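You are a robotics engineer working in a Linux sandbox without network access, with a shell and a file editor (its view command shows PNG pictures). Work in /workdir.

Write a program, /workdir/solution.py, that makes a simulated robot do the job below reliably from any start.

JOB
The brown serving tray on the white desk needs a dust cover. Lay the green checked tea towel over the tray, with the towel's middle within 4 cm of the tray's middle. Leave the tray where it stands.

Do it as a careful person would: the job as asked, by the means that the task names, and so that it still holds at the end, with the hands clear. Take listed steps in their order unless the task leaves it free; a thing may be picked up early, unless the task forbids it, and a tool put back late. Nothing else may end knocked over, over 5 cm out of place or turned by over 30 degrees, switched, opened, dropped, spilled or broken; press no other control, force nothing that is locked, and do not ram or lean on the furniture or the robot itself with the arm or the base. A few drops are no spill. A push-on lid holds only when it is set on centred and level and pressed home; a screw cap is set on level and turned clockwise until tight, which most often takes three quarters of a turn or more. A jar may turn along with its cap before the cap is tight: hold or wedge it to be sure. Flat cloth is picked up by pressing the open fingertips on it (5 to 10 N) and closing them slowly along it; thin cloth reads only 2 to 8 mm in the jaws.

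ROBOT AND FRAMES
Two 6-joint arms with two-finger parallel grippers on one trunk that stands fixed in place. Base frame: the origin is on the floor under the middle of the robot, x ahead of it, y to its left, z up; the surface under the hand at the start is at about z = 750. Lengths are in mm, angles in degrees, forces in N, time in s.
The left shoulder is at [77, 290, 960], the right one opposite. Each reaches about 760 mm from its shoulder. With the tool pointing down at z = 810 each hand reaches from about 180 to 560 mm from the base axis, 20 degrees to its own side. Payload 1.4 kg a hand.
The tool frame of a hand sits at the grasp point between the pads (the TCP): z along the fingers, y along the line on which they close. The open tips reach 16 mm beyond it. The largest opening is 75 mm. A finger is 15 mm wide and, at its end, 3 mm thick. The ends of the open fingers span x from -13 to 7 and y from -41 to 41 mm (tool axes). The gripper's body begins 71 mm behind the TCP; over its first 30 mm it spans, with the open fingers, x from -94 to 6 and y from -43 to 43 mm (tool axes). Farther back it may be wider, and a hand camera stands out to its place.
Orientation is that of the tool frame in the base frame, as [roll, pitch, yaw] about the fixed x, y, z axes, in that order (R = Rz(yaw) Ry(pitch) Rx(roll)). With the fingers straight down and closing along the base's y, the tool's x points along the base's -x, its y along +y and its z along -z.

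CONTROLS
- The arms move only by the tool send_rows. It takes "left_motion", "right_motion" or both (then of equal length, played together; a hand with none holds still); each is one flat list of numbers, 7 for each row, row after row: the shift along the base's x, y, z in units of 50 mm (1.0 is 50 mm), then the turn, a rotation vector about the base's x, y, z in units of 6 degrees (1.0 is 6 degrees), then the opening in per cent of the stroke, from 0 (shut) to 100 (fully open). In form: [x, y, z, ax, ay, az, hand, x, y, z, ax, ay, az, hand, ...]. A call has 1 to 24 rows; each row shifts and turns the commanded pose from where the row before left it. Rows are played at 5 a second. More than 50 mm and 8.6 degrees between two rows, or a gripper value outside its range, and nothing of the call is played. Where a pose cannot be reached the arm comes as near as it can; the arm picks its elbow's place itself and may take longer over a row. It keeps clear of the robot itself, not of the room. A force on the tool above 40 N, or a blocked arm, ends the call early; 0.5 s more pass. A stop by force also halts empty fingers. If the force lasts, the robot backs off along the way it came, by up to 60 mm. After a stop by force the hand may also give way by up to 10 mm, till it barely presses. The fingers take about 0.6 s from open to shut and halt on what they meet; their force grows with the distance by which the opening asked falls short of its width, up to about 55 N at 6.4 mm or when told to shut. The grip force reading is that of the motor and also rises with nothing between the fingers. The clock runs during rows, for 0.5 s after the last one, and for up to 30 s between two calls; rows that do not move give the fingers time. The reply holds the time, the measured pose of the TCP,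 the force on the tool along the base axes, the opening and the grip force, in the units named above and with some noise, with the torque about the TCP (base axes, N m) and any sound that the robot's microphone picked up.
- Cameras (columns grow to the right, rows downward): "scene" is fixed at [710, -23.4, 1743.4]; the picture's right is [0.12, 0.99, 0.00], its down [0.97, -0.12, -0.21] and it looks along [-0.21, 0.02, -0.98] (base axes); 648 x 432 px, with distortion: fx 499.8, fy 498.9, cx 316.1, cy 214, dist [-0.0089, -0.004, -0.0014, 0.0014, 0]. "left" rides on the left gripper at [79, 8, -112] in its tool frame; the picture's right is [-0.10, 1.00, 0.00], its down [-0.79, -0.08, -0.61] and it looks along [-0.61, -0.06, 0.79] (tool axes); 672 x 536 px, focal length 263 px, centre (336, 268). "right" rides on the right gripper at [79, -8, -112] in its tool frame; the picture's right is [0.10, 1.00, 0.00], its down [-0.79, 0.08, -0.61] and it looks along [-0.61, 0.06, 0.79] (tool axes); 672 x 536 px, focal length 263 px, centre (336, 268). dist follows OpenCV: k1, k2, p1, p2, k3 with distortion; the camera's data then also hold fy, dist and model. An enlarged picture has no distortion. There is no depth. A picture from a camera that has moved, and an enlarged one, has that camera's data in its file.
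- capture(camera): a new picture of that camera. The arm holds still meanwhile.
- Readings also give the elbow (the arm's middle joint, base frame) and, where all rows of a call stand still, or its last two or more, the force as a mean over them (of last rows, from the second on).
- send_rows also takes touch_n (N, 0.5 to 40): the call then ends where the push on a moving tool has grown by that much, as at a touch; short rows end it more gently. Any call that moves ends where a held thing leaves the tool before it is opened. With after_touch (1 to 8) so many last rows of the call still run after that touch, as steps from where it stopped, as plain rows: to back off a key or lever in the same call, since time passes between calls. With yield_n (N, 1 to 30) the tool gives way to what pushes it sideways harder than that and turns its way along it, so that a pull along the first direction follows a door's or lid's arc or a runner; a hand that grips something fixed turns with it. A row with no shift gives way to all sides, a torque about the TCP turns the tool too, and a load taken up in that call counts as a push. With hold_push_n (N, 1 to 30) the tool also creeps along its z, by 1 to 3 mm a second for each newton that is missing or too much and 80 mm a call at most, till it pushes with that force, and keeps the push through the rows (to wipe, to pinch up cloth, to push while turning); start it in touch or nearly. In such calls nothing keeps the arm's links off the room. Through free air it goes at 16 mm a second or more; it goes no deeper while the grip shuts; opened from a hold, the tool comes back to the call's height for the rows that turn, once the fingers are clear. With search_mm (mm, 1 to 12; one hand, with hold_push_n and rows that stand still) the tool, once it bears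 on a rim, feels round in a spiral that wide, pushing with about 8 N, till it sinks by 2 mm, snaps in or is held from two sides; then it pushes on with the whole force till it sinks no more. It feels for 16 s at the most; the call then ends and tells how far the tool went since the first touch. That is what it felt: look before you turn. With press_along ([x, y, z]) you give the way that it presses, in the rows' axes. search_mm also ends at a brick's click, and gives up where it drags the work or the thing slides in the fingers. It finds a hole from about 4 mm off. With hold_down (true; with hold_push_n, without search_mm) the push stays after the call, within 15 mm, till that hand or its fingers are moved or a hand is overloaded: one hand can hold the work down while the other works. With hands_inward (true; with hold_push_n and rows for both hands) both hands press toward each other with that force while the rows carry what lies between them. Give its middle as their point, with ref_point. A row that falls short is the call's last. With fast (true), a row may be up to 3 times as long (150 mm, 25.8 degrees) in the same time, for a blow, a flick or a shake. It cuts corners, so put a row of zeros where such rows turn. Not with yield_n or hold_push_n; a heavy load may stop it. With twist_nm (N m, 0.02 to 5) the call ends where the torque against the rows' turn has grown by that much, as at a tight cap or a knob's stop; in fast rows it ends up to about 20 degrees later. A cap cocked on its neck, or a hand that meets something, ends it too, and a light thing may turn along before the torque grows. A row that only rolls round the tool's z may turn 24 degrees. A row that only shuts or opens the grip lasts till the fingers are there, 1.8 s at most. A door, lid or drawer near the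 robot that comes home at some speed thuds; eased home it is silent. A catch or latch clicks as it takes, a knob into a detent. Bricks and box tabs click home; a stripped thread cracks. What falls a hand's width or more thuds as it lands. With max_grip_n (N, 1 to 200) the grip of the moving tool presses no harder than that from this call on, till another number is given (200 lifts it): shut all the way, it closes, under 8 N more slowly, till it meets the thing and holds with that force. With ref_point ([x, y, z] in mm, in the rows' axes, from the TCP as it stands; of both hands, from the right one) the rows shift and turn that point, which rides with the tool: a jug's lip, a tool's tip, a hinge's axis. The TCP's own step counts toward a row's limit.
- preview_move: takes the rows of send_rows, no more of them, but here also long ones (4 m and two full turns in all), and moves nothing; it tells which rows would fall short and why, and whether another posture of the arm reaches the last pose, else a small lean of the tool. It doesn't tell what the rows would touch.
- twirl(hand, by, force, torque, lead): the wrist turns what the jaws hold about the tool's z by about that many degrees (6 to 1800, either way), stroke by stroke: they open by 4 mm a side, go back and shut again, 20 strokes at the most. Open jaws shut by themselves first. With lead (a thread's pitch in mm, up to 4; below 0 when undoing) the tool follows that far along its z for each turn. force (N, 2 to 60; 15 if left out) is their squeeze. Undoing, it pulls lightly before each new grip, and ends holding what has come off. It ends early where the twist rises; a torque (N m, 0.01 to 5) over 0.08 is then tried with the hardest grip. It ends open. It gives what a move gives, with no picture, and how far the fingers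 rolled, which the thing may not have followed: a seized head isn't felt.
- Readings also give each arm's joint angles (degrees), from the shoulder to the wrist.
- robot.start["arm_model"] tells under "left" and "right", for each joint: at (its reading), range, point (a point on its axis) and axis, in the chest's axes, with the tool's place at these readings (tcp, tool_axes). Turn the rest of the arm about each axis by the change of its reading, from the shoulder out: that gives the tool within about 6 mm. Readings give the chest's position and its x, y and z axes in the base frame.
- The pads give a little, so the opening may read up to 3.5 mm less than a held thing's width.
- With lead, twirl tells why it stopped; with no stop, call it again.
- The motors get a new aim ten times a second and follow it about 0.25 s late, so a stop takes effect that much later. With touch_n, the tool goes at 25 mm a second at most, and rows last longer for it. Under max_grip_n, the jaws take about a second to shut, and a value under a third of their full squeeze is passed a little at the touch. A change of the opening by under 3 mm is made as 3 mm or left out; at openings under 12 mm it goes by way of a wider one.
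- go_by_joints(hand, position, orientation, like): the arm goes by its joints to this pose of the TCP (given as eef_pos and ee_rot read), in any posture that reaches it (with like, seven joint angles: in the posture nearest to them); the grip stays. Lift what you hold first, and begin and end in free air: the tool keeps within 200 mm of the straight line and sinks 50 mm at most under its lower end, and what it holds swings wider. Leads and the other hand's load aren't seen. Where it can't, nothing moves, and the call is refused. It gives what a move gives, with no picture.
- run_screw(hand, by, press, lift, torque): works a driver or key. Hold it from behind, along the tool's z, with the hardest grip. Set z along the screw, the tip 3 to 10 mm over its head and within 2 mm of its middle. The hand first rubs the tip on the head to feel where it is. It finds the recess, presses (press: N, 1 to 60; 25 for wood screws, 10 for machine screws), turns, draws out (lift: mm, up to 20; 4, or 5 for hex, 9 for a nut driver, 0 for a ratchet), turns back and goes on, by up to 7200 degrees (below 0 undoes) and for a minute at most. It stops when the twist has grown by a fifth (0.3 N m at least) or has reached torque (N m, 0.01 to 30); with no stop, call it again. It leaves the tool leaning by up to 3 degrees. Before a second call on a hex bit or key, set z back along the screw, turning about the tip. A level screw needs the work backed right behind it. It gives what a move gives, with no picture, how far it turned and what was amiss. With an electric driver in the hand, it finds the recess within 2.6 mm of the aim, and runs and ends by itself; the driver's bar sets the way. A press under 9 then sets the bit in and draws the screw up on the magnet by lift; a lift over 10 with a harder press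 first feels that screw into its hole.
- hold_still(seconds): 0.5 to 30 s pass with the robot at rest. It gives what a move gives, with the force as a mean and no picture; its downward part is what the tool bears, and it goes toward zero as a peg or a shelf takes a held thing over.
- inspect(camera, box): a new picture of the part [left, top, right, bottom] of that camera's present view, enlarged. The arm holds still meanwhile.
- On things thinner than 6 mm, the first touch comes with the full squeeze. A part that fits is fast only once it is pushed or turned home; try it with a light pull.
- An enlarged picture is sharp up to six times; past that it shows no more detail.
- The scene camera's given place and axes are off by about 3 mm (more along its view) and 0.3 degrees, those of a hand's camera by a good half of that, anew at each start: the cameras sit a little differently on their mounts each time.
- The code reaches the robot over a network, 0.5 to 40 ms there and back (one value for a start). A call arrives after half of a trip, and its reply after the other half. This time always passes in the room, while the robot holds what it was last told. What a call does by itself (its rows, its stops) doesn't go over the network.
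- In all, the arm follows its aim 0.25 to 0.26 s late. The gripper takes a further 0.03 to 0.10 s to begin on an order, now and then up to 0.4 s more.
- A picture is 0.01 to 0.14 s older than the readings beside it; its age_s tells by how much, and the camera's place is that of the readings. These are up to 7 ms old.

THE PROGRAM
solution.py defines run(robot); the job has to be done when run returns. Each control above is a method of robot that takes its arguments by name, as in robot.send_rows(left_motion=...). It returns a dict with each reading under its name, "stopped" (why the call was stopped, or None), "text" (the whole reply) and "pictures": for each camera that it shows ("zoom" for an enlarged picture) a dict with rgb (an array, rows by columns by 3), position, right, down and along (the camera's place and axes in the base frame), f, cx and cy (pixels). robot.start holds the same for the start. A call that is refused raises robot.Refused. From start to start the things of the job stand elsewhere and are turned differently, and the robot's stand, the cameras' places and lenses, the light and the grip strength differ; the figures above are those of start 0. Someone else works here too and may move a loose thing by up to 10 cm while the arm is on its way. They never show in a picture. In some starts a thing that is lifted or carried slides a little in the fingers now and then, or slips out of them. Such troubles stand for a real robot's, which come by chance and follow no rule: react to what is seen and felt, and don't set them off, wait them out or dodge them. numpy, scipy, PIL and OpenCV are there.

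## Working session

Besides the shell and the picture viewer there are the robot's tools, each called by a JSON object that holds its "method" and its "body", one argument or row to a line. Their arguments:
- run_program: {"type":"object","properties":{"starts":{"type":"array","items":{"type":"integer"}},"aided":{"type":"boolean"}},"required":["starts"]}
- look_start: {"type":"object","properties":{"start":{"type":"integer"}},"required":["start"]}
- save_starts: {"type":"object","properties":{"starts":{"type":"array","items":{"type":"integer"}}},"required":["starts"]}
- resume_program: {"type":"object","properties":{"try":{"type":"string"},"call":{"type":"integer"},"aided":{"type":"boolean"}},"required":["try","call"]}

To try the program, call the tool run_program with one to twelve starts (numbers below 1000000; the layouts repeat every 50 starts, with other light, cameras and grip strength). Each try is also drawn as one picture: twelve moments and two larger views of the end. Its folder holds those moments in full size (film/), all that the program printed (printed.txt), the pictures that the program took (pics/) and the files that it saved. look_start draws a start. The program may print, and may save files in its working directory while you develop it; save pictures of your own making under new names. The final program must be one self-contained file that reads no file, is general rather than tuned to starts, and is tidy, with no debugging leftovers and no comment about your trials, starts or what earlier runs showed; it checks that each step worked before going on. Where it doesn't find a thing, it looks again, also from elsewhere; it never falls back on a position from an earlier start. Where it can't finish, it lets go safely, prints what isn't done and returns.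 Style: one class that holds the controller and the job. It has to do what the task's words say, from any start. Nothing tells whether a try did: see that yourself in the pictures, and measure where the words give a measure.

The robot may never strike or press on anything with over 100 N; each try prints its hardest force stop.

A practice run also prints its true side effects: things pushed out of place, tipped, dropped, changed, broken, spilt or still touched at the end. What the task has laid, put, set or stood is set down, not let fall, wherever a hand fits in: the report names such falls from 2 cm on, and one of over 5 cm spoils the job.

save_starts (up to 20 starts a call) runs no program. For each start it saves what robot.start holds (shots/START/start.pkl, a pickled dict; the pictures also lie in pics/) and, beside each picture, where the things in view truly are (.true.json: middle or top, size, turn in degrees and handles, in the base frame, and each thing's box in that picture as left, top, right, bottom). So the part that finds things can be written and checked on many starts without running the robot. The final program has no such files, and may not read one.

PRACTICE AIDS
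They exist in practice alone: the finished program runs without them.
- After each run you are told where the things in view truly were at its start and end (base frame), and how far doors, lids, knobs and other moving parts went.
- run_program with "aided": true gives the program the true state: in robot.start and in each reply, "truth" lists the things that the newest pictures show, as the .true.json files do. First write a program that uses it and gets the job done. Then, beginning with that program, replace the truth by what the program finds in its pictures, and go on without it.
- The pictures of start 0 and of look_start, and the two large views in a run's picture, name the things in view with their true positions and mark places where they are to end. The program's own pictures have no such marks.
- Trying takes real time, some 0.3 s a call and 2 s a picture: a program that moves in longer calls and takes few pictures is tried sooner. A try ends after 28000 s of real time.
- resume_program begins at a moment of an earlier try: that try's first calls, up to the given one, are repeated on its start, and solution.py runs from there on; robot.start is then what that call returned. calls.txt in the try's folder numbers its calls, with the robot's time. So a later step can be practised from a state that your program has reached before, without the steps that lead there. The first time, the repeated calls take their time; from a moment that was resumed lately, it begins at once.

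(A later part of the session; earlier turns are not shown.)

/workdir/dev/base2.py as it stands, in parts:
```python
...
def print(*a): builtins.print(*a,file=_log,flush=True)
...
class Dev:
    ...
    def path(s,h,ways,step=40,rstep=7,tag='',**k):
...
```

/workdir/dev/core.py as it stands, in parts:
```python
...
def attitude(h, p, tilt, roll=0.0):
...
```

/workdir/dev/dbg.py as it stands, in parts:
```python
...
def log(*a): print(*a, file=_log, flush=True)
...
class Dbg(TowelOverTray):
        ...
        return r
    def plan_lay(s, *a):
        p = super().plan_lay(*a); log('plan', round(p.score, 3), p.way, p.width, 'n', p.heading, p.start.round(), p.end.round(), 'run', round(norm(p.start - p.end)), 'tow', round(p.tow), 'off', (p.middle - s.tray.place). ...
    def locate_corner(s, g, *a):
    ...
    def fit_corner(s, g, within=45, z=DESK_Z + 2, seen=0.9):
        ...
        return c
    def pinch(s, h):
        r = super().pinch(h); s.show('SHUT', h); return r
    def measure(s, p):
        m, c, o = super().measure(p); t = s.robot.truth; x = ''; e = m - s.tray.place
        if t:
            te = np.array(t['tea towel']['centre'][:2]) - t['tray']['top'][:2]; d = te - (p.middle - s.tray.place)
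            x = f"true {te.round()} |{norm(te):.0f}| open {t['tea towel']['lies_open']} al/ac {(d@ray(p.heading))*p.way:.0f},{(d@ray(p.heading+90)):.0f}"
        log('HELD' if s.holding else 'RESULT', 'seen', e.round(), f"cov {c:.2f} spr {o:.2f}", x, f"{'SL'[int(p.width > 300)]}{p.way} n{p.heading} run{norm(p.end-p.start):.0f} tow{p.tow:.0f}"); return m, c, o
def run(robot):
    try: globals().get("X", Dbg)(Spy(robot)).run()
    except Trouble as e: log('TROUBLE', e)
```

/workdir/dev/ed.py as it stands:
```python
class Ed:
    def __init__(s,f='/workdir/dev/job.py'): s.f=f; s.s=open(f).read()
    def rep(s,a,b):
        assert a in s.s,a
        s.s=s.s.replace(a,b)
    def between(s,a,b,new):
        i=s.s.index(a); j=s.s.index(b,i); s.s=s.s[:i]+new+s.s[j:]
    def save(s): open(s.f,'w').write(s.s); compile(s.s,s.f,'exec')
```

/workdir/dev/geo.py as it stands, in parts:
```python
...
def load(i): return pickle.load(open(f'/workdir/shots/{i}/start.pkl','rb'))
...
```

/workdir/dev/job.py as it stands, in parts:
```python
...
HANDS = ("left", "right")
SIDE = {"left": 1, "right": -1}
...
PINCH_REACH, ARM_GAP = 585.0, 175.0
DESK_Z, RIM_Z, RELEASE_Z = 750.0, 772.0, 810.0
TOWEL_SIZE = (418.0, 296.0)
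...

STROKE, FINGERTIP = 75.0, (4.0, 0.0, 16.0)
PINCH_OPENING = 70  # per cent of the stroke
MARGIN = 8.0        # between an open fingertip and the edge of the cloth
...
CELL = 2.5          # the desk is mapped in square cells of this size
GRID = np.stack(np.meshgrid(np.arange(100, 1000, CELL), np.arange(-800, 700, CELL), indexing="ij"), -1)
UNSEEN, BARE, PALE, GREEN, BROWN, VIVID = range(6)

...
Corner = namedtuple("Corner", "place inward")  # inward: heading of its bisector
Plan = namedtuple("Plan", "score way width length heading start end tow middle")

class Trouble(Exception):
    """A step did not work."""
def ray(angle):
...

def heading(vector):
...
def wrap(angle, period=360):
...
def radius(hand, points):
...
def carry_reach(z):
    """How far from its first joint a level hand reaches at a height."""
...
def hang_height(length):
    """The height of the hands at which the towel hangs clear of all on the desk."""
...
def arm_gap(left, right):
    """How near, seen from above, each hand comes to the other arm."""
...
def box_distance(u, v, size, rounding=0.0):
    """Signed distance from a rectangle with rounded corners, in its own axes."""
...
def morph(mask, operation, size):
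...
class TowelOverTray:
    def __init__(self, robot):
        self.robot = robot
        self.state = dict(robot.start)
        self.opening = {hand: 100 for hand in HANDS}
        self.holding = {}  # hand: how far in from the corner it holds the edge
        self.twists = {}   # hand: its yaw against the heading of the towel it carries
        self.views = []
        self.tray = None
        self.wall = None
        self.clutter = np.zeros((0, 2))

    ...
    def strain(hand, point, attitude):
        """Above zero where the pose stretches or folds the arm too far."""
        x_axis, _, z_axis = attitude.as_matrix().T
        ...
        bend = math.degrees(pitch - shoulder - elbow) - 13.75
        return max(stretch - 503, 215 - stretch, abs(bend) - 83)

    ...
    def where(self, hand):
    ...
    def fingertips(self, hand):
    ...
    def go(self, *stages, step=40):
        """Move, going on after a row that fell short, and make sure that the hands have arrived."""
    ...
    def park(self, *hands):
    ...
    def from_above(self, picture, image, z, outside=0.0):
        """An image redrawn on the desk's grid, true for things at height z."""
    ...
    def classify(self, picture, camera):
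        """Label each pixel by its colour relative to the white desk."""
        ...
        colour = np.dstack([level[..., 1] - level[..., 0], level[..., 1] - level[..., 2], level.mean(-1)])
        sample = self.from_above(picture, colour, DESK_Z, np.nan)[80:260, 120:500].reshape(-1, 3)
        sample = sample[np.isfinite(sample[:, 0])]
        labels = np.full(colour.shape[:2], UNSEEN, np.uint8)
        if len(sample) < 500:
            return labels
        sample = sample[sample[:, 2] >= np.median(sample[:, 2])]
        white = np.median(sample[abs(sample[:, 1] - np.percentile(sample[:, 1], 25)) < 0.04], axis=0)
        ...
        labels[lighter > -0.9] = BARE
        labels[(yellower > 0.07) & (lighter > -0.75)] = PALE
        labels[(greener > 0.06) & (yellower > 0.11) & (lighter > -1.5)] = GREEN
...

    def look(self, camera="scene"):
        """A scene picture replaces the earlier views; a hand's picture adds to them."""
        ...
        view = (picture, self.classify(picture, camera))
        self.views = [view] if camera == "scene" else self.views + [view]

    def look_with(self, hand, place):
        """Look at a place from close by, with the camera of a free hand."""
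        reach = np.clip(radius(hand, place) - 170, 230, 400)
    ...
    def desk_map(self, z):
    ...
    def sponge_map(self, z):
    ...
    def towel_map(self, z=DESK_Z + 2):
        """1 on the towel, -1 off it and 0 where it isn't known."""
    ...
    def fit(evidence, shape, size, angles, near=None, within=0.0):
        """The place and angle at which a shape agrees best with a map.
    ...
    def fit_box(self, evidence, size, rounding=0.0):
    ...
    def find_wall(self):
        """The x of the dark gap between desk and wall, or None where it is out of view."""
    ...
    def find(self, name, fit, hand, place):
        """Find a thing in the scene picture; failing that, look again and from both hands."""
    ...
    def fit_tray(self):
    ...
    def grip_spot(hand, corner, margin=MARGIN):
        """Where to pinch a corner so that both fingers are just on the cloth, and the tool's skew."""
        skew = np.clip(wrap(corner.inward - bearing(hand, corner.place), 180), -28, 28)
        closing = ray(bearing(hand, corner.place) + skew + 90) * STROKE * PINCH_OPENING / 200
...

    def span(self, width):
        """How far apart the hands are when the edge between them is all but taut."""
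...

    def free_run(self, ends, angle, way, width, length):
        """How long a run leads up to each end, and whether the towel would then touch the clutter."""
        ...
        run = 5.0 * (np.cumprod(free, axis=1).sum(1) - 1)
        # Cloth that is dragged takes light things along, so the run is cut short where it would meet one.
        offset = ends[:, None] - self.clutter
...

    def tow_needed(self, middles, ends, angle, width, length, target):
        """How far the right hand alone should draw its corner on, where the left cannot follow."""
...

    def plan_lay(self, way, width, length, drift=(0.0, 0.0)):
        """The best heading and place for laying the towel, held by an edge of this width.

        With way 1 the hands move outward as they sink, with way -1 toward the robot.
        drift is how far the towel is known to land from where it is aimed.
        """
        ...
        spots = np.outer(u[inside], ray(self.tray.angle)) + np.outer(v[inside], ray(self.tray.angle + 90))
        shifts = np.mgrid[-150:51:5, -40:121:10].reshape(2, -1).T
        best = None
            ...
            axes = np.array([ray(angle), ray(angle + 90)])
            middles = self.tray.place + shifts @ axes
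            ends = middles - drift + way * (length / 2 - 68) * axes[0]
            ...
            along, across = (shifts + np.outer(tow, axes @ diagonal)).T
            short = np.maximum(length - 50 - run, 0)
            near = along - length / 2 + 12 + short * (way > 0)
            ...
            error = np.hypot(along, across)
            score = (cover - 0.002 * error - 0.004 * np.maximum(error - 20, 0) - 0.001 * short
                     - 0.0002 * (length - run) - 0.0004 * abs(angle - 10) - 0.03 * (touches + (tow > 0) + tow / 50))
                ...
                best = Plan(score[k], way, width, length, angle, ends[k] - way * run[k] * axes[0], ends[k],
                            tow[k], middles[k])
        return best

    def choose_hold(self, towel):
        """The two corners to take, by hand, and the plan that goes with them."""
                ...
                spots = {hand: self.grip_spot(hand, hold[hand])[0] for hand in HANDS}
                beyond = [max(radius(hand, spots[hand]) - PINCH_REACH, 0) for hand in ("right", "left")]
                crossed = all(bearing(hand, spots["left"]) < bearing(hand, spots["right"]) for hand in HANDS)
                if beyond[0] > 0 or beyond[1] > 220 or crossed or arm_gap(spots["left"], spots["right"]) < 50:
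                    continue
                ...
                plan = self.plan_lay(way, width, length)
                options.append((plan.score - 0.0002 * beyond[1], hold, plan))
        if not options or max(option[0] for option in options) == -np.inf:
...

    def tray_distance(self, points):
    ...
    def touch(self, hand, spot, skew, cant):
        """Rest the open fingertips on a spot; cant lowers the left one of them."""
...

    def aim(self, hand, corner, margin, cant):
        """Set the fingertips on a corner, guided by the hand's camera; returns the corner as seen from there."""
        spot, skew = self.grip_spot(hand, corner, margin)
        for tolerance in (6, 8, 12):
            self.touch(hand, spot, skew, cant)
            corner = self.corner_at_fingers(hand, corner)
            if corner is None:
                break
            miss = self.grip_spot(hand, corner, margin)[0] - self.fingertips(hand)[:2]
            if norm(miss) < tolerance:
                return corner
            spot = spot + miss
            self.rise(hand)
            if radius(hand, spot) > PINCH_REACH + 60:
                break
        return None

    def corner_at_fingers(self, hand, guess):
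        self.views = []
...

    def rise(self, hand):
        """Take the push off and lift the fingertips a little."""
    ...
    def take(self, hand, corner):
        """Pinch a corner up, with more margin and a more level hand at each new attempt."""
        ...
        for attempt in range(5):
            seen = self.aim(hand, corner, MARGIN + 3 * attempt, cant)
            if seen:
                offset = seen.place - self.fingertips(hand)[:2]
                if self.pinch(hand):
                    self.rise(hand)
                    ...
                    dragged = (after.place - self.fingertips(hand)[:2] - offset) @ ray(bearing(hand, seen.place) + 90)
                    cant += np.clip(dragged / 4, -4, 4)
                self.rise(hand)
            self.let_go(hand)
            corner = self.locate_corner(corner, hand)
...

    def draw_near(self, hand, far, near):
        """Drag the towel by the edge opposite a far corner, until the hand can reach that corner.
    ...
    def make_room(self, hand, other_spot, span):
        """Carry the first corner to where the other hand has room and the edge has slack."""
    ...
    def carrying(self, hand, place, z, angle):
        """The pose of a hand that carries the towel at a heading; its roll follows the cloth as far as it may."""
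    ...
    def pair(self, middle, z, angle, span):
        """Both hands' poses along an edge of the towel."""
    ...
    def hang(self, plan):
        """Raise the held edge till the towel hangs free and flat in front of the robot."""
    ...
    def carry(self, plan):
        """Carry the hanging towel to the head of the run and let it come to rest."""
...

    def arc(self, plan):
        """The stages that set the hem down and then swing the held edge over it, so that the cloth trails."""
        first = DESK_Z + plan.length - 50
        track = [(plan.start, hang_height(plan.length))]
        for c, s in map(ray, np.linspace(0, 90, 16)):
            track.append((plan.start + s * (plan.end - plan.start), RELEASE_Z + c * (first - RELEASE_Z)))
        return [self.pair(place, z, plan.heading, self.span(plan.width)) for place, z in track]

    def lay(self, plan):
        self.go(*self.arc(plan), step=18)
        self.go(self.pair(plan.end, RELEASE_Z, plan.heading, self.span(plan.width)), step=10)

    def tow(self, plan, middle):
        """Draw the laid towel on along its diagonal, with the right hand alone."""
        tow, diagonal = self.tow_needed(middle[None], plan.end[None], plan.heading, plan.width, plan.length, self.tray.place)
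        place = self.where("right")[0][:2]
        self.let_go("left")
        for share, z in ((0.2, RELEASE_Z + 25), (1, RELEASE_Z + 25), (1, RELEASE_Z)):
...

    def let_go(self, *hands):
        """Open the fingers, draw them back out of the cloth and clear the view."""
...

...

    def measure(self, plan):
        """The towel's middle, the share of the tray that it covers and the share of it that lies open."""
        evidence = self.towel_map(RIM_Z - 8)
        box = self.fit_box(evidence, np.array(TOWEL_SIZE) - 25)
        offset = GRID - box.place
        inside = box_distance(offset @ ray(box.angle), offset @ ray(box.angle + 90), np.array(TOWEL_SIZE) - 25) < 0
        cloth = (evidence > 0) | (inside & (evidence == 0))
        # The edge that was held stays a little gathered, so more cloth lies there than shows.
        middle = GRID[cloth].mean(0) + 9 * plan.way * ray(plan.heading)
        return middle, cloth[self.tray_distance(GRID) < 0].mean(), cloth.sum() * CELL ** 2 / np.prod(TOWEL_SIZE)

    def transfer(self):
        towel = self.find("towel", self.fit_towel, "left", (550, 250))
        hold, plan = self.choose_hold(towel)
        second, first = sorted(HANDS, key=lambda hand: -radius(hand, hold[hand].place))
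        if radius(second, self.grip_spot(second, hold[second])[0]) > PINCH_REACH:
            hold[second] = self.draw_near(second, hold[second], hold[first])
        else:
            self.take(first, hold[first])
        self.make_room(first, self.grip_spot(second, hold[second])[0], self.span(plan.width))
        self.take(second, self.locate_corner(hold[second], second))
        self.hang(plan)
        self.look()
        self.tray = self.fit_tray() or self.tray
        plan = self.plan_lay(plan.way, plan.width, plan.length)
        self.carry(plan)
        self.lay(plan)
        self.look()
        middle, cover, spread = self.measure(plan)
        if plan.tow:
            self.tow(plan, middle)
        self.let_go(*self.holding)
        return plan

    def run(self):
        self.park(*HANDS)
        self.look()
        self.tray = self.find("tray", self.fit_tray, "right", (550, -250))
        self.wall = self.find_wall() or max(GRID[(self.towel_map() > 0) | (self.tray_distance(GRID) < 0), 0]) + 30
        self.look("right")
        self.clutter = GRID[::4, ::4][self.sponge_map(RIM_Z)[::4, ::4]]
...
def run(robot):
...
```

```bash
cd /workdir && grep -v -E "let_go|park" runs/025_start121/log.txt | sed -n '12,40p' | cut -c1-130; python3 dev/mont.py 4 400 $(ls runs/025_start121/pics/*right.png | sed -n 2,5p)
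```

```text
 touch t=13.0 l [301. 317. 765.] err=[ 3. -0.  3.] F=[-2. -0.  8.] w=53.0 gf=0.0 tilt=12 J7=-11
   towel [500, 222, 751] [[287, 359, 752], [300, 62, 751], [716, 85, 754], [698, 382, 752]] open 1.0
  handview left [285.  357.5] -42 guess [285. 355.] -42 miss [-1.3  2.5] z 750
PRESS t=17.8 l [304. 316. 765.]  F=[-3.  0. 10.] w=13.9 gf=0.7 tilt=13 J7=-11
SHUT t=19.1 l [305. 316. 765.]  F=[-2. -0. 10.] w=2.7 gf=57.1 tilt=13 J7=-11
 rise t=20.5 l [295. 317. 808.] err=[-10.   1. -12.] F=[-1.  0. -4.] w=2.7 gf=57.3 tilt=12 J7=-11
   towel [483, 233, 756] [[272, 325, 788], [276, 93, 751], [695, 92, 754], [679, 390, 752]] open 0.93
corner [275.   97.5] 404 guess [298.  68.] 408 off 4
 touch t=24.7 r [317. 107. 826.] err=[ 4. -2.  2.] F=[-5. -8. -0.] w=53.0 gf=0.1 tilt=21 J7=-27
 touch t=26.0 r [314. 110. 784.] err=[0. 2. 4.] F=[-1. -0.  2.] w=53.0 gf=0.1 tilt=20 J7=-27
 touch t=27.2 r [315. 111. 776.] err=[ 4.  9. 14.] F=[3. 4. 8.] w=53.0 gf=0.1 tilt=21 J7=-27
   towel [483, 233, 756] [[272, 325, 788], [279, 95, 751], [695, 92, 754], [679, 390, 752]] open 0.92
  handview right None
   towel [474, 231, 755] [[271, 325, 788], [264, 93, 751], [682, 85, 754], [676, 384, 752]] open 0.94
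corner [260.   97.5] 400 guess [275.  98.] 404 off 6
 touch t=45.0 r [306. 109. 830.] err=[3. 0. 5.] F=[-0. -1.  1.] w=52.2 gf=0.0 tilt=20 J7=-20
 touch t=46.4 r [301. 109. 784.] err=[-1.  2.  3.] F=[ 0. -1.  2.] w=52.2 gf=0.1 tilt=20 J7=-21
 touch t=47.5 r [303. 110. 776.] err=[ 4.  8. 14.] F=[2. 4. 8.] w=52.0 gf=0.1 tilt=21 J7=-21
   towel [474, 231, 755] [[271, 325, 789], [267, 95, 751], [682, 85, 754], [676, 384, 752]] open 0.93
  handview right None
   towel [467, 229, 755] [[271, 325, 789], [253, 95, 751], [670, 78, 754], [674, 375, 752]] open 0.94
corner [250. 100.] 400 guess [260.  98.] 400 off 5
 touch t=60.8 r [300. 111. 828.] err=[ 4. -3.  3.] F=[-5. -8. -0.] w=53.0 gf=0.0 tilt=20 J7=-20
 touch t=62.1 r [297. 114. 784.] err=[1. 2. 3.] F=[1. 1. 2.] w=53.0 gf=0.0 tilt=20 J7=-20
 touch t=63.2 r [296. 115. 777.] err=[ 3.  8. 14.] F=[2. 3. 8.] w=52.8 gf=0.1 tilt=21 J7=-20
   towel [467, 230, 755] [[272, 325, 789], [254, 96, 751], [670, 78, 754], [674, 375, 752]] open 0.94
  handview right None
   towel [460, 227, 755] [[272, 325, 789], [241, 97, 751], [658, 69, 754], [672, 366, 752]] open 0.94
corner [240. 100.] 400 guess [250. 100.] 400 off 3
```

View /workdir/pics/m.png

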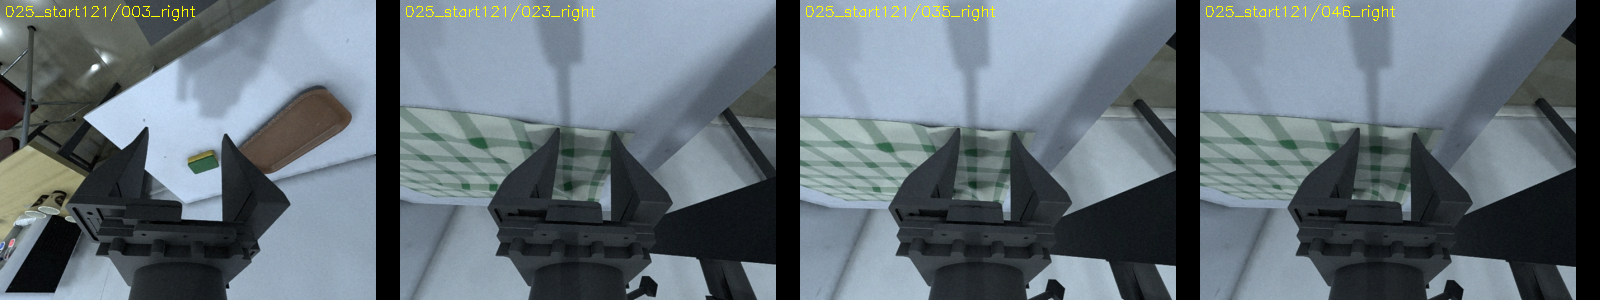

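```bash
cd /workdir && cat > dev/t_hand.py <<'E'
import sys,glob,json,re; sys.path.insert(0,'dev')
from job import *
class R: start={}
def pic(f):
    j=json.load(open(f[:-3]+'json')); j['rgb']=cv2.imread(f)[...,::-1].copy(); return j
if __name__=='__main__':
  j=TowelOverTray(R()); ims=[]
  pal=np.array([[0,0,0],[200,200,200],[150,230,230],[0,160,0],[30,70,140],[0,255,0]],'u1')
  for f,g,z in [('runs/025_start121/pics/023_right.png',Corner(np.array([275,97.5]),404),762),('runs/025_start121/pics/035_right.png',Corner(np.array([260,97.5]),400),762)]:
    p=pic(f); l=j.classify(p,'right'); j.views=[(p,l)]
    def shape(u, v): return np.clip((u - abs(v)) / CELL, -1, 1) * (np.hypot(u - 25, v) < 55)
    m=j.towel_map(z); print(j.fit(m, shape, 80, g.inward + np.arange(-40, 41, 4), g.place, 45))
    i,k=int((g.place[0]-100)/CELL),int((g.place[1]+800)/CELL)
    crop=lambda a:cv2.resize(a[i-50:i+50,k-50:k+50][::-1,::-1].copy(),(320,320),interpolation=0)
    ims.append(np.hstack([cv2.resize(pal[l],(400,320)),crop(j.from_above(p,p['rgb'][...,::-1].copy(),z)),crop(pal[j.desk_map(z)]),crop(cv2.cvtColor((m*100+128).astype('u1'),8))]))
  cv2.imwrite('pics/m.png',np.vstack(ims))
E
python3 dev/t_hand.py; grep -c "handview.*None" runs/02[0-6]_start*/log.txt | grep -v ":0"
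```

```text
Fit(place=array([265., 140.]), angle=440.0, match=np.float32(0.4359479), seen=np.float32(0.65077174))
Fit(place=array([260. , 142.5]), angle=440.0, match=np.float32(0.45011917), seen=np.float32(0.6457354))
runs/020_start57/log.txt:2
runs/022_start4/log.txt:2
runs/024_start101/log.txt:1
runs/025_start121/log.txt:5
runs/025_start139/log.txt:5
runs/025_start146/log.txt:5
```

View /workdir/pics/m.png

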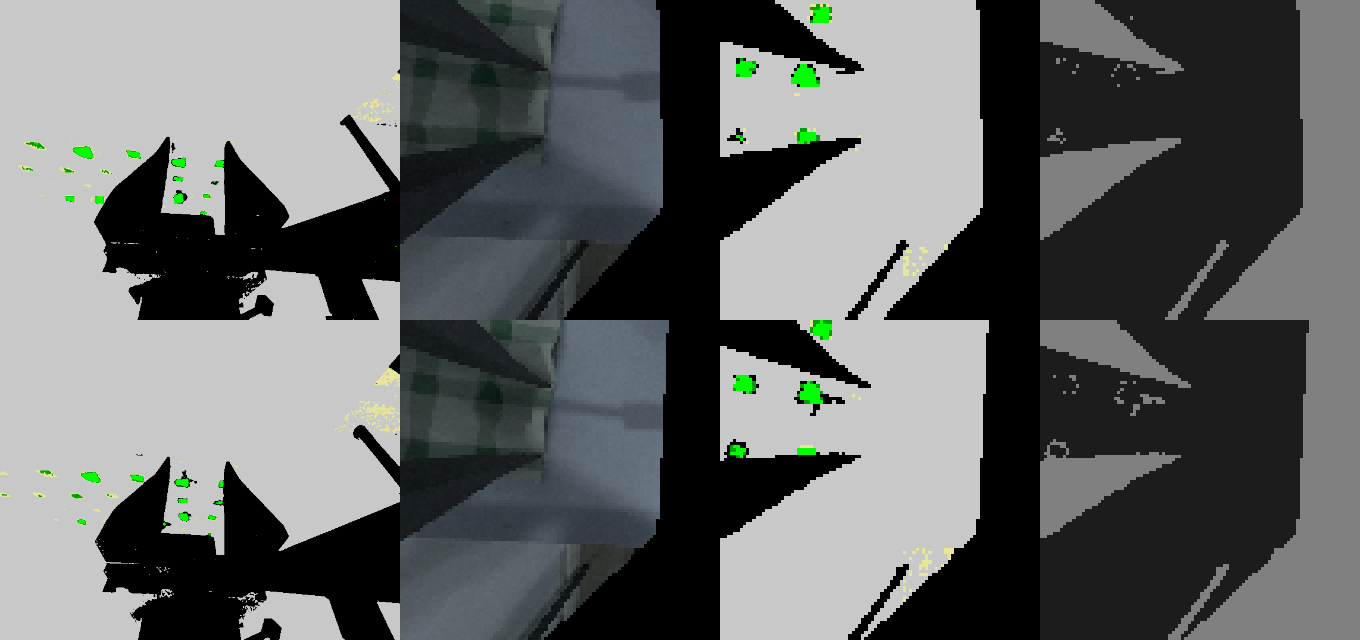

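```bash
cd /workdir
cat > dev/reg.py <<'E'
import glob,re,sys,numpy as np
rows=[]
for f in sum([glob.glob(f'runs/{r}_start*/log.txt') for r in sys.argv[1:]],[]):
    for l in open(f):
        m=re.match(r'(HELD|RESULT) seen \[(.*?)\] cov (\S+) spr (\S+) true \[(.*?)\] .* open (\S+) al/ac (-?\d+),(-?\d+) (.)(-?1) n(-?\d+) run(\d+).*tow(\d+)',l)
        if m:
            s=np.array(m[2].split(),float); t=np.array(m[5].split(),float); a=np.radians(int(m[11])); w=int(m[10]); d=t-s
            rows.append((m[1]=='HELD',w,float(m[4]),float(m[6]),w*(d@[np.cos(a),np.sin(a)]),d@[-np.sin(a),np.cos(a)],int(m[11]),int(m[7]),int(m[8]),int(m[13])))
r=np.array(rows,float)
for held in (1,0):
  for w in (1,-1):
    x=r[(r[:,0]==held)&(r[:,1]==w)]
    if len(x)<2: continue
    A=np.c_[np.ones(len(x)),0.8-x[:,2]]; c=np.linalg.lstsq(A,x[:,4],rcond=None)[0]
    print('held',held,'way',w,len(x),'along fit',c.round(1),'res',(x[:,4]-A@c).std().round(1),'raw',x[:,4].mean().round(1),x[:,4].std().round(1),'across',x[:,5].mean().round(1),x[:,5].std().round(1),'| landing al',x[:,7].mean().round(),x[:,7].std().round(),'ac~heading',np.polyfit(x[:,6],x[:,8],1).round(2),x[:,8].std().round())
E
python3 dev/reg.py 022 023 026
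```

```text
held 1 way 1 85 along fit [ 0.7 94. ] res 6.9 raw 2.6 8.1 across -5.7 8.1 | landing al -11.0 14.0 ac~heading [-0.17 -7.61] 8.0
held 1 way -1 9 along fit [  -2.5 -132.5] res 6.9 raw -3.3 7.3 across -5.6 6.7 | landing al -2.0 14.0 ac~heading [  1.69 -34.6 ] 13.0
held 0 way 1 26 along fit [ 0.3 51.5] res 2.4 raw 0.4 3.5 across -4.6 6.7 | landing al 13.0 37.0 ac~heading [  0.26 -31.74] 30.0
held 0 way -1 3 along fit [ -0.4 -16.3] res 7.3 raw -0.5 7.3 across -4.5 6.2 | landing al 3.0 21.0 ac~heading [  1.73 -39.71] 12.0
```

```bash
cd /workdir && python3 - <<'E'
import sys; sys.path.insert(0,'dev')
from ed import Ed
e=Ed()
e.rep('''UNSEEN, BARE,''','''DESK = (abs(GRID - (525, -25)) < (225, 475)).all(-1)  # cells that lie on the desk wherever it stands
UNSEEN, BARE,''')
e.rep('''Plan = namedtuple("Plan", "score way width length heading start end tow middle")''',
'''# landing, middle: where the towel's middle is to lie before and after it is towed
Plan = namedtuple("Plan", "score way width length heading start end landing middle")
Result = namedtuple("Result", "middle cover spread")''')
e.rep('''        self.views = []
        self.tray = None''','''        self.views = []
        self.bare = DESK
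        self.tray = None''')
e.rep('''        return max(stretch - 503, 215 - stretch, abs(bend) - 83)''','''        camera = point + attitude.apply(HAND_CAMERA)
        return max(stretch - 503, 215 - stretch, abs(bend) - 83, min(195 - camera[0], 895 - camera[2]))''')
e.rep('"""Above zero where the pose stretches or folds the arm too far."""','"""Above zero where the pose overtaxes the arm or takes the hand\'s camera too near the trunk."""')
e.rep("STROKE, FINGERTIP = 75.0, (4.0, 0.0, 16.0)","STROKE, FINGERTIP, HAND_CAMERA = 75.0, (4.0, 0.0, 16.0), (79.0, 0.0, -112.0)")
e.rep("np.nan)[80:260, 120:500].reshape(-1, 3)",'np.nan)[DESK if camera == "scene" else self.bare]')
e.rep("if len(sample) < 500:","if len(sample) < 300:")
e.rep("sample = sample[sample[:, 2] >= np.median(sample[:, 2])]","sample = sample[sample[:, 2] >= max(np.median(sample[:, 2]), np.percentile(sample[:, 2], 95) - 0.4)]")
e.rep('''        self.views = [view] if camera == "scene" else self.views + [view]
''','''        self.views = [view] if camera == "scene" else self.views + [view]
        if camera == "scene":
            self.bare = DESK & ~morph(self.desk_map(DESK_Z) > BARE, cv2.MORPH_DILATE, 30)
''')
e.rep("180), -28, 28)","180), -36, 36)")
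e.between("    def free_run","        # Cloth that is dragged",'''    def within_reach(self, hand, places, z):
        reach = radius(hand, places)
        return (reach > 170) & (reach < carry_reach(z)) & (places[..., 0] > 200) & (places[..., 0] < self.wall - 45)

    def free_run(self, ends, angle, way, width, length):
        """How long a run leads up to each end, and whether the towel would then touch the clutter."""
        ahead, aside = way * ray(angle), ray(angle + 90)
        runs = np.arange(0, length + 41, 5)
        track = ends[:, None] - runs[:, None] * ahead
        hands = {hand: track + SIDE[hand] * self.span(width) / 2 * aside for hand in HANDS}
        free = arm_gap(hands["left"], hands["right"]) > ARM_GAP
        for hand, places in hands.items():
            free &= self.within_reach(hand, places, np.where(runs < 100, RELEASE_Z, hang_height(length)))
        run = 5.0 * (np.cumprod(free, axis=1).sum(1) - 1)
''')
e.between("    def tow_needed","    def plan_lay",'''    def tows(self, middles, ends, angle, way, width, length):
        """The shifts by which the right hand alone should draw the laid towel on, where the left cannot follow."""
        diagonal = ray(angle - heading((way * length, width)))
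        hand = ends - self.span(width) / 2 * ray(angle + 90)
        free = self.within_reach("right", hand[:, None] + np.arange(0, 151, 5)[:, None] * diagonal, RELEASE_Z)
        tow = np.minimum((self.tray.place - middles) @ diagonal, 5 * (np.cumprod(free, axis=1).sum(1) - 1))
        return np.outer(np.where(tow > 20, tow, 0), diagonal)

''')
e.rep("def plan_lay(self, way, width, length, drift=(0.0, 0.0)):","def plan_lay(self, way, width, length, drift=(0.0, -6.0)):")
e.rep("drift is how far the towel is known to land from where it is aimed.","drift is how far ahead and to the left of the aim the towel lands.")
e.rep("np.mgrid[-150:51:5, -40:121:10]","np.mgrid[-150:51:5, -40:151:10]")
e.between("            middles = self.tray.place + shifts @ axes","            short = np.max",'''            landings = self.tray.place + shifts @ axes
            ends = landings + (np.array([way * (length / 2 - 50), 0]) - drift) @ axes
            run, touches = self.free_run(ends, angle, way, width, length)
            tows = self.tows(landings, ends, angle, way, width, length)
            tow = norm(tows, axis=1)
            along, across = (shifts + tows @ axes.T).T
''')
e.rep("0.004 * np.maximum(error - 20, 0)","0.008 * np.maximum(error - 20, 0)")
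e.rep("tow[k], middles[k])","landings[k], landings[k] + tows[k])")
e.rep('''                beyond = [max(radius(hand, spots[hand]) - PINCH_REACH, 0) for hand in ("right", "left")]
''','''                beyond = {hand: max(radius(hand, spots[hand]) - PINCH_REACH, 0) for hand in HANDS}
''')
e.rep("if beyond[0] > 0 or beyond[1] > 220 or crossed or arm_gap","if beyond[\"right\"] > 0 or beyond[\"left\"] > 260 or crossed or arm_gap")
e.rep("0.0002 * beyond[1]",'0.0002 * beyond["left"]')
e.between("    def aim(","    def corner_at_fingers",'''    def aim(self, hand, corner, margin, cant):
        """Set the fingertips on a corner, guided by the hand's camera; returns the corner as seen from there."""
        spot, skew = self.grip_spot(hand, corner, margin)
        for tolerance in (6, 9, 14):
            self.touch(hand, spot, skew, cant)
            corner = self.corner_at_fingers(hand, corner)
            if corner is None:
                break
            miss = self.grip_spot(hand, corner, margin)[0] - self.fingertips(hand)[:2]
            if norm(miss) < tolerance:
                return corner
            spot = spot + miss
            if radius(hand, spot) > PINCH_REACH + 60:
                break
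            self.rise(hand)
        return None

''')
e.rep('''            seen = self.aim(hand, corner, MARGIN + 3 * attempt, cant)
''','''            seen = self.aim(hand, corner, MARGIN + 3 * attempt, cant)
            if not seen and attempt > 1 and norm(self.fingertips(hand)[:2] - corner.place) < 80:
                seen = corner
''')
e.rep('''                    cant += np.clip(dragged / 4, -4, 4)
                self.rise(hand)
''','''                    cant += np.clip(dragged / 4, -4, 4)
            self.rise(hand)
''')
e.between("    def arc(","    def let_go",'''    def arc(self, plan):
        """The stages that set the hem down, swing the held edge over it and drag out the slack."""
        first, last = DESK_Z + plan.length - 50, RELEASE_Z + 30
        swing = plan.end - plan.start - 60 * plan.way * ray(plan.heading)
        track = [(plan.start, hang_height(plan.length))]
        track += [(plan.start + s * swing, last + c * (first - last)) for c, s in map(ray, np.linspace(0, 90, 16))]
        track += [(plan.end, RELEASE_Z)]
        return [self.pair(place, z, plan.heading, self.span(plan.width)) for place, z in track]

    def tow(self, plan, shift):
        """Draw the laid towel on along its diagonal, with the right hand alone."""
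        place = self.where("right")[0][:2]
        self.let_go("left")
        for share, z in ((0.2, RELEASE_Z + 25), (1, RELEASE_Z + 25), (1, RELEASE_Z)):
            self.go({"right": self.carrying("right", place + share * shift, z, plan.heading)}, step=10)

''')
e.between("    def measure","def run(robot):",'''    def measure(self, plan):
        """The towel's middle, the share of the tray that it covers and the share of it that lies open."""
        self.look()
        evidence, size = self.towel_map(RIM_Z - 8), np.array(TOWEL_SIZE) - 25
        box = self.fit_box(evidence, size)
        offset = GRID - box.place
        inside = box_distance(offset @ ray(box.angle), offset @ ray(box.angle + 90), size) < 0
        cloth = (evidence > 0) | (inside & (evidence == 0))
        if not cloth.any():
            raise Trouble("the towel does not show")
        spread = cloth.sum() * CELL ** 2 / np.prod(TOWEL_SIZE)
        # The cloth that doesn't show is gathered at the edge that was held.
        middle = GRID[cloth].mean(0) + np.clip(75 * (0.92 - spread), 0, 20) * plan.way * ray(plan.heading)
        return Result(middle, cloth[self.tray_distance(GRID) < 0].mean(), spread)

    def tray_moved(self):
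        """Look for the tray again and tell whether it stands elsewhere now."""
        self.look()
        found = self.fit_tray()
        if found is None or (norm(found.place - self.tray.place) < 12 and abs(wrap(found.angle - self.tray.angle, 180)) < 8):
            return False
        self.tray = found
        return True

    def survey(self):
        self.park(*HANDS)
        self.look()
        self.tray = self.find("tray", self.fit_tray, "right", (550, -250))
        self.wall = self.find_wall() or max(GRID[(self.towel_map() > 0) | (self.tray_distance(GRID) < 0), 0]) + 30
        self.look("right")
        self.clutter = GRID[::4, ::4][self.sponge_map(RIM_Z)[::4, ::4]]
        self.views.pop()

    def pick_up(self):
        towel = self.find("towel", self.fit_towel, "left", (550, 250))
        hold, plan = self.choose_hold(towel)
        second, first = sorted(HANDS, key=lambda hand: -radius(hand, hold[hand].place))
        if radius(second, self.grip_spot(second, hold[second])[0]) > PINCH_REACH:
            hold[second] = self.draw_near(second, hold[second], hold[first])
        else:
            self.take(first, hold[first])
        self.make_room(first, self.grip_spot(second, hold[second])[0], self.span(plan.width))
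        self.take(second, self.locate_corner(hold[second], second))
        return plan

    def put_down(self, plan):
        """Lay the hanging towel on the tray; while it lands badly, lift it again and aim off."""
        drift = np.array([0.0, -6.0])
        self.tray_moved()
        for tolerance, least_spread in ((16, 0.7), (22, 0.62), (math.inf, 0)):
            for _ in range(2):
                plan = self.plan_lay(plan.way, plan.width, plan.length, drift)
                self.carry(plan)
                if not self.tray_moved():
                    break
            stages = self.arc(plan)
            self.go(*stages, step=18)
            self.go(stages[-1])
            middle, _, spread = self.measure(plan)
            tow = self.tows(middle[None], plan.end[None], plan.heading, plan.way, plan.width, plan.length)[0]
            error = norm(middle + tow - self.tray.place)
            if error < norm(plan.middle - self.tray.place) / 2 + tolerance and spread > least_spread:
                break
            drift += [(middle - plan.landing) @ ray(plan.heading + turn) for turn in (0, 90)]
            self.go(*reversed(stages), step=25)
        if tow.any():
            self.tow(plan, tow)
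        self.let_go(*self.holding)
        return plan

    def run(self):
        self.survey()
        plan = self.pick_up()
        self.hang(plan)
        middle, cover, _ = self.measure(self.put_down(plan))
        print(f"The towel's middle is {norm(middle - self.tray.place):.0f} mm from the tray's and {cover:.0%} of the tray is covered.")


''')
e.save()
d=Ed('/workdir/dev/dbg.py')
d.rep("'tow', round(p.tow)","'tow', round(norm(p.middle - p.landing))"); d.rep("tow{p.tow:.0f}","tow{norm(p.middle-p.landing):.0f}"); d.rep("d = te - (p.middle - s.tray.place)","d = te - ((p.landing if s.holding else p.middle) - s.tray.place)")
d.rep("""        log('HELD'""","""        if not t: x = f"aim {(p.landing if s.holding else p.middle) - s.tray.place}"
        log('HELD'"""); d.rep("return m, c, o","return Result(m, c, o)")
d.rep("    def pinch(s, h):","""    def tray_moved(s):
        r = super().tray_moved(); log('TRAYMOVED' if r else 'traystill', s.tray.place, s.tray.angle, s.fit_tray() is not None); return r
    def pinch(s, h):""")
d.save()
t=Ed('/workdir/dev/t_plan.py'); t.rep("round(p.tow)","round(norm(p.middle-p.landing))"); t.save()
E
python3 dev/t_plan.py | tr '|' '\n' | grep -E " S |[1-9][0-9]* *$|sc 0\.[0-8]" | head -30
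cat > dev/t_hands.py <<'E'
import sys,glob,re; sys.path.insert(0,'dev')
from t_hand import *
j=TowelOverTray(R()); j.arm_mask=lambda p:np.zeros(p['rgb'].shape[:2],bool); n=bad=0; dev=[]
for d in sum([glob.glob(f'runs/{r}_start*') for r in sys.argv[1:]],[]):
    fs=sorted(glob.glob(d+'/pics/*.png')); L=open(d+'/log.txt').read().split('\n'); views=[]; T=None
    for l in L:
        if l.startswith('   towel'): T=np.array(eval(re.search(r'(\[\[.*\]\])',l)[1]))
        if 'handview' in l: views.append((l,T))
    seq=[]; scene=None
    for f in fs:
        if 'scene' in f: scene=f
        elif not f.split('/')[-1].startswith('000'): seq.append((f,scene))
    seq=seq[1:]
    if len(seq)!=len(views): continue
    for (f,sc),(l,T) in zip(seq,views):
        p=pic(sc); j.views=[(p,j.classify(p,'scene'))]; j.bare=DESK & ~morph(j.desk_map(DESK_Z) > BARE, cv2.MORPH_DILATE, 30)
        p=pic(f); j.views=[(p,j.classify(p,'left'))]
        m=re.search(r'\[(.*?)\] (-?\d+) guess \[(.*?)\] (-?\d+).* z (\d+)',l)
        if m: g=Corner(np.array(m[3].split(),float),int(m[4])); z=int(m[5])+1; old=np.array(m[1].split(),float)
        else:
            k=norm(T[:,:2]-np.array(p['position'][:2]),axis=1).argmin(); g=Corner(T[k,:2],heading(T[:,:2].mean(0)-T[k,:2])); z=761; old=None
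        c=j.fit_corner(g,45,z,0.5); n+=1
        if c is None or old is None or norm(c.place-old)>4: print(f,old,c and c.place,g.place)
print(n)
E
python3 dev/t_hands.py 022 024 025 | cut -c1-110
```

```text
 5 [ 407. -136.] 42 S -1 n 25 sc 0.99 off [0. 0.] run 455 0
6 [ 663. -342.] -48 L 1 n 15 sc 0.89 off [-8.  7.] run 335 50 
 7 [ 766. -185.] -81 L 1 n -5 sc 0.49 off [-47.   4.] run 335 135
 11 [ 415. -185.] -16 S -1 n 0 sc 0.98 off [0. 0.] run 380 0
 13 [ 439. -135.] 21 S -1 n 15 sc 1.00 off [0. 0.] run 445 0
16 [ 375. -230.] -11 S -1 n 5 sc 0.97 off [5. 0.] run 410 0 
 17 [ 473. -154.] -26 S -1 n 5 sc 0.94 off [0. 0.] run 365 0
 19 [ 693. -185.] -17 L 1 n 5 sc 0.86 off [-1. -1.] run 335 50
 23 [ 714. -136.] 61 L 1 n -5 sc 0.88 off [-2. -1.] run 335 100
24 [ 617. -470.] 88 L 1 n 10 sc 0.90 off [-1.  2.] run 330 120 
 25 [477. -95.] 16 S -1 n 10 sc 0.99 off [0. 0.] run 405 0
32 [ 527. -449.] 11 L 1 n 5 sc 0.85 off [0. 0.] run 315 61 
 39 [ 498. -202.] -3 S -1 n 15 sc 0.95 off [0. 0.] run 350 0
42 [ 477. -237.] 20 S -1 n 10 sc 0.92 off [0. 0.] run 325 0 
48 [ 707. -243.] -72 L 1 n 0 sc 0.89 off [-7. -2.] run 335 100 
 49 [ 374. -196.] 40 S -1 n 10 sc 0.96 off [0. 0.] run 455 0
0.6975929737091064
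runs/022_start4/pics/013_left.png [290. 365.] [285. 365.] [292.5 365. ]
runs/022_start4/pics/045_left.png None None [648  78]
runs/022_start4/pics/066_left.png None None [668  66]
runs/022_start4/pics/095_left.png [705.  30.] [697.5  35. ] [682.5  57.5]
runs/022_start4/pics/107_left.png [717.5  27.5] [710.  30.] [687.5  50. ]
runs/022_start3/pics/069_left.png [685.  25.] [680.  25.] [677.5  32.5]
runs/022_start23/pics/018_right.png [345. 120.] [340. 125.] [335.  137.5]
runs/022_start48/pics/045_left.png [615.  35.] [610.  30.] [612.5  42.5]
runs/022_start48/pics/049_left.png [615.   32.5] [590.   0.] [615.  35.]
runs/022_start7/pics/013_left.png [387.5 302.5] None [397.5 307.5]
runs/022_start7/pics/045_left.png [592.5  -7.5] [620.  55.] [632.5  12.5]
runs/022_start7/pics/063_left.png [640.   5.] [640.  10.] [630.   27.5]
runs/022_start21/pics/052_left.png [672.5  97.5] [670.  102.5] [660.  95.]
runs/022_start19/pics/008_left.png [332.5 305. ] [327.5 302.5] [330. 305.]
runs/022_start19/pics/065_left.png [607.5  22.5] None [605.   22.5]
runs/022_start10/pics/044_left.png [637.5  27.5] None [637.5  27.5]
runs/022_start10/pics/053_left.png [640.  20.] [637.5  25. ] [642.5  22.5]
runs/022_start10/pics/061_left.png [662.5  45. ] [657.5  45. ] [640.  20.]
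runs/022_start10/pics/073_left.png [675.   37.5] [672.5  42.5] [672.5  32.5]
runs/022_start10/pics/101_left.png [692.5  35. ] [687.5  37.5] [692.5  30. ]
runs/022_start39/pics/008_left.png [292.5 410. ] [287.5 407.5] [282.5 402.5]
runs/025_start103/pics/022_right.png [325.  30.] [327.5  25. ] [325.   32.5]
runs/025_start119/pics/046_left.png [550.  10.] [550.  15.] [552.5  15. ]
runs/025_start101/pics/008_left.png [337.5 357.5] [332.5 357.5] [335.8 358. ]
runs/025_start146/pics/022_right.png [280.  132.5] [282.5 137.5] [282.5 115. ]
runs/025_start146/pics/027_right.png None [282.5 132.5] [283 126]
runs/025_start146/pics/039_right.png [272.5 140. ] [267.5 137.5] [267.5 117.5]
runs/025_start146/pics/044_right.png None [267.5 137.5] [269 130]
runs/025_start146/pics/055_right.png None [252.5 135. ] [254 131]
runs/025_start146/pics/066_right.png None [255.  142.5] [253 133]
runs/025_start146/pics/078_right.png None [250.  147.5] [240 138]
runs/025_start121/pics/023_right.png None [272.5 110. ] [279  95]
runs/025_start121/pics/035_right.png None [262.5 110. ] [267  95]
runs/025_start121/pics/046_right.png None [245. 115.] [254  96]
runs/025_start121/pics/058_right.png None [235. 115.] [243  99]
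runs/025_start121/pics/070_right.png None [227.5 115. ] [235 101]
runs/025_start139/pics/008_left.png [292.5 407.5] [287.5 405. ] [282.5 402.5]
runs/025_start139/pics/018_right.png None [272.5 150. ] [275 145]
runs/025_start139/pics/030_right.png None [272.5 150. ] [272 147]
runs/025_start139/pics/042_right.png None [255.  157.5] [255 151]
runs/025_start139/pics/054_right.png None [242.5 155. ] [245 151]
runs/025_start139/pics/066_right.png None [235.  157.5] [236 156]
runs/025_start106/pics/042_left.png [540.  20.] [540.  25.] [542.5  15. ]
152
```

```bash
cd /workdir && cat > dev/t_h2.py <<'E'
import sys,glob; sys.path.insert(0,'dev')
from t_hand import *
j=TowelOverTray(R()); j.arm_mask=lambda p:np.zeros(p['rgb'].shape[:2],bool)
pal=np.array([[0,0,0],[200,200,200],[150,230,230],[0,160,0],[30,70,140],[0,255,0]],'u1'); ims=[]
for f,g,a in [('022_start7/pics/013',(397,307),-42),('022_start19/pics/065',(605,22),160),('022_start10/pics/044',(637,27),150),('022_start48/pics/049',(615,35),150),('022_start7/pics/045',(632,12),150),('022_start4/pics/045',(648,78),150)]:
    f='runs/'+f+'_left.png'; sc=[s for s in sorted(glob.glob(f[:f.rfind('/')]+'/*scene.png')) if s<f][-1]
    p=pic(sc); j.views=[(p,j.classify(p,'scene'))]; j.bare=DESK & ~morph(j.desk_map(DESK_Z) > BARE, cv2.MORPH_DILATE, 30)
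    p=pic(f); l=j.classify(p,'left'); j.views=[(p,l)]; z=759
    def shape(u, v): return np.clip((u - abs(v)) / CELL, -1, 1) * (np.hypot(u - 25, v) < 55)
    m=j.towel_map(z); print(j.fit(m, shape, 80, a + np.arange(-40, 41, 4), np.array(g), 45))
    i,k=int((g[0]-100)/CELL),int((g[1]+800)/CELL)
    crop=lambda a:cv2.resize(a[i-45:i+45,k-45:k+45][::-1,::-1].copy(),(250,250),interpolation=0)
    ims.append(np.vstack([cv2.resize(p['rgb'][...,::-1],(250,200)),crop(cv2.convertScaleAbs(j.from_above(p,p['rgb'][...,::-1].copy(),z),alpha=1.4)),crop(pal[j.desk_map(z)])]))
cv2.imwrite('pics/m.png',np.hstack(ims))
E
python3 dev/t_h2.py | sed 's/np.float32//g'
```

```text
Fit(place=array([387.5, 302.5]), angle=-42.0, match=(0.76997006), seen=(0.9376129))
Fit(place=array([565.,  30.]), angle=140.0, match=(0.76715845), seen=(0.90435237))
Fit(place=array([595. ,  12.5]), angle=154.0, match=(0.7198495), seen=(0.9342329))
Fit(place=array([585. ,   2.5]), angle=122.0, match=(0.82407105), seen=(0.8428663))
Fit(place=array([597.5, -15. ]), angle=150.0, match=(0.8346966), seen=(0.9311125))
Fit(place=array([615. ,  47.5]), angle=146.0, match=(0.761626), seen=(0.9039871))
```

View /workdir/pics/m.png

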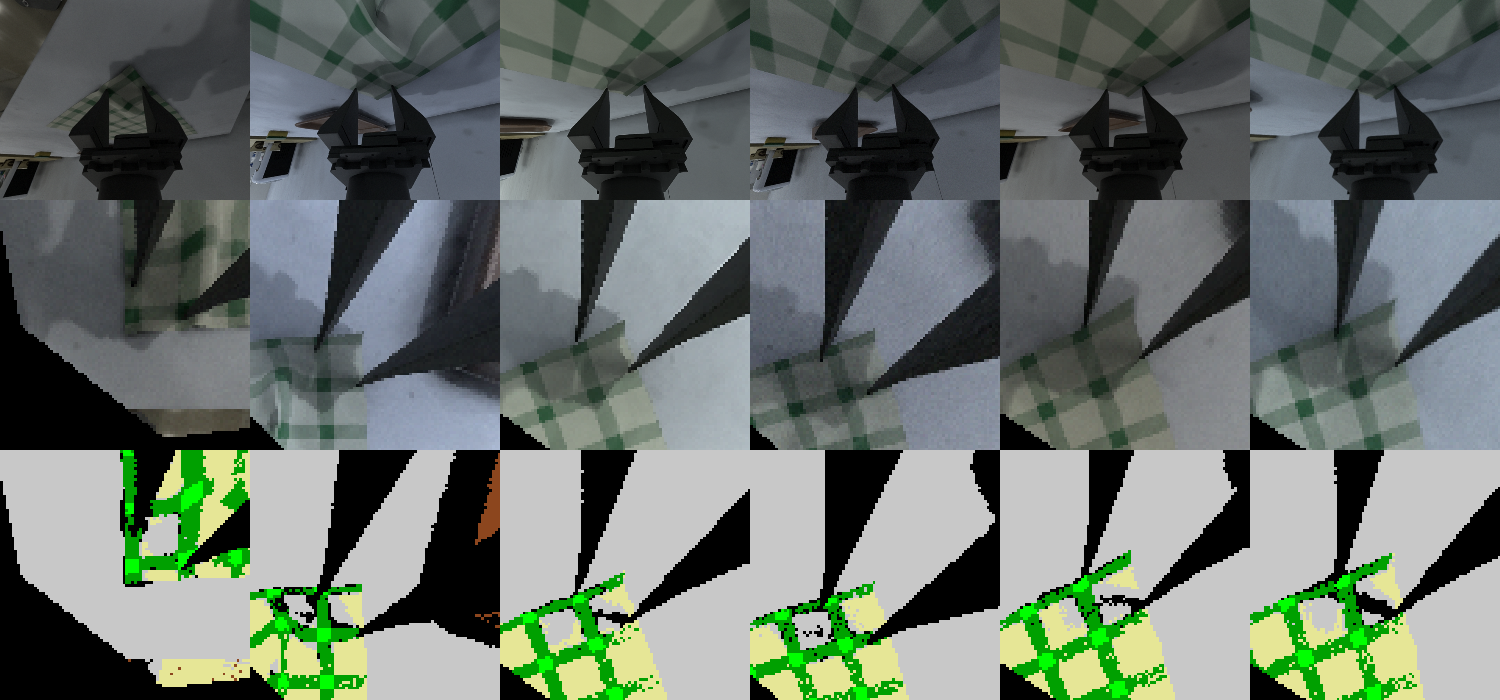

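```bash
cd /workdir && python3 - <<'E'
import sys; sys.path.insert(0,'dev')
from ed import Ed
e=Ed()
e.rep("labels[(yellower > 0.07) & (lighter > -0.75)] = PALE",'labels[(yellower > 0.07) & (lighter > (-0.75 if camera == "scene" else -1.15))] = PALE')
e.save()
t=Ed('/workdir/dev/t_hands.py')
t.rep("""        if c is None or old is None or norm(c.place-old)>4: print(f,old,c and c.place,g.place)""","""        def shape(u, v): return np.clip((u - abs(v)) / CELL, -1, 1) * (np.hypot(u - 25, v) < 55)
        q=j.fit(j.towel_map(z), shape, 80, g.inward + np.arange(-40, 41, 4), g.place, 45); dev.append(q.match)
        if c is None or q.match<0.86 or (old is not None and norm(c.place-old)>8): print(f,old,c and c.place,g.place,round(float(q.match),2))""")
t.rep("print(n)","print(n,np.percentile(dev,[0,5,25,50]))")
t.save()
E
python3 dev/t_h2.py | sed 's/np.float32//g'; python3 dev/t_hands.py 022 023 024 025 026 | cut -c1-110
```

```text
Fit(place=array([387.5, 302.5]), angle=-42.0, match=(0.99801177), seen=(0.9740551))
Fit(place=array([597.5,  32.5]), angle=140.0, match=(0.99378973), seen=(0.86781263))
Fit(place=array([635.,  30.]), angle=158.0, match=(0.98918545), seen=(0.89807487))
Fit(place=array([607.5,  37.5]), angle=154.0, match=(0.9924149), seen=(0.8480936))
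Fit(place=array([645. ,  12.5]), angle=162.0, match=(0.95163316), seen=(0.90570027))
Fit(place=array([660. ,  62.5]), angle=150.0, match=(0.96551585), seen=(0.87523234))
runs/022_start4/pics/078_left.png [680.   42.5] [680.  45.] [667.5  72.5] 0.85
runs/022_start4/pics/082_left.png [700.  45.] [697.5  52.5] [680.   42.5] 0.83
runs/022_start4/pics/095_left.png [705.  30.] [697.5  35. ] [682.5  57.5] 0.88
runs/022_start4/pics/107_left.png [717.5  27.5] [710.  35.] [687.5  50. ] 0.93
runs/022_start7/pics/045_left.png [592.5  -7.5] [632.5  15. ] [632.5  12.5] 0.97
runs/022_start7/pics/063_left.png [640.   5.] [640.  15.] [630.   27.5] 0.96
runs/022_start19/pics/008_left.png [332.5 305. ] [325.  297.5] [330. 305.] 0.98
runs/023_start101/pics/037_left.png [580. 160.] [587.5 150. ] [590.  117.5] 0.99
runs/023_start104/pics/041_left.png [605. 115.] [607.5  75. ] [610.  80.] 0.98
runs/023_start104/pics/045_left.png [585. 155.] [612.5  77.5] [605. 115.] 0.97
runs/026_start104/pics/048_left.png [602.5 120. ] [612.5  87.5] [612.5  87.5] 0.98
runs/026_start101/pics/039_left.png [557.5  90. ] [590. 135.] [592.5 117.5] 0.99
runs/026_start101/pics/048_left.png [555.   92.5] [590. 135.] [587.5 122.5] 0.99
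runs/026_start101/pics/061_left.png [560.  102.5] [590.  132.5] [595. 130.] 0.99
runs/026_start101/pics/070_left.png [557.5 102.5] [590. 135.] [587.5 135. ] 0.99
263 [0.8348456  0.95476167 0.980827   0.9871552 ]
```

```bash
cd /workdir && cp dev/job.py dev/job_v4.py && cat dev/job.py dev/dbg.py > solution.py
```

```text
(no output)
```

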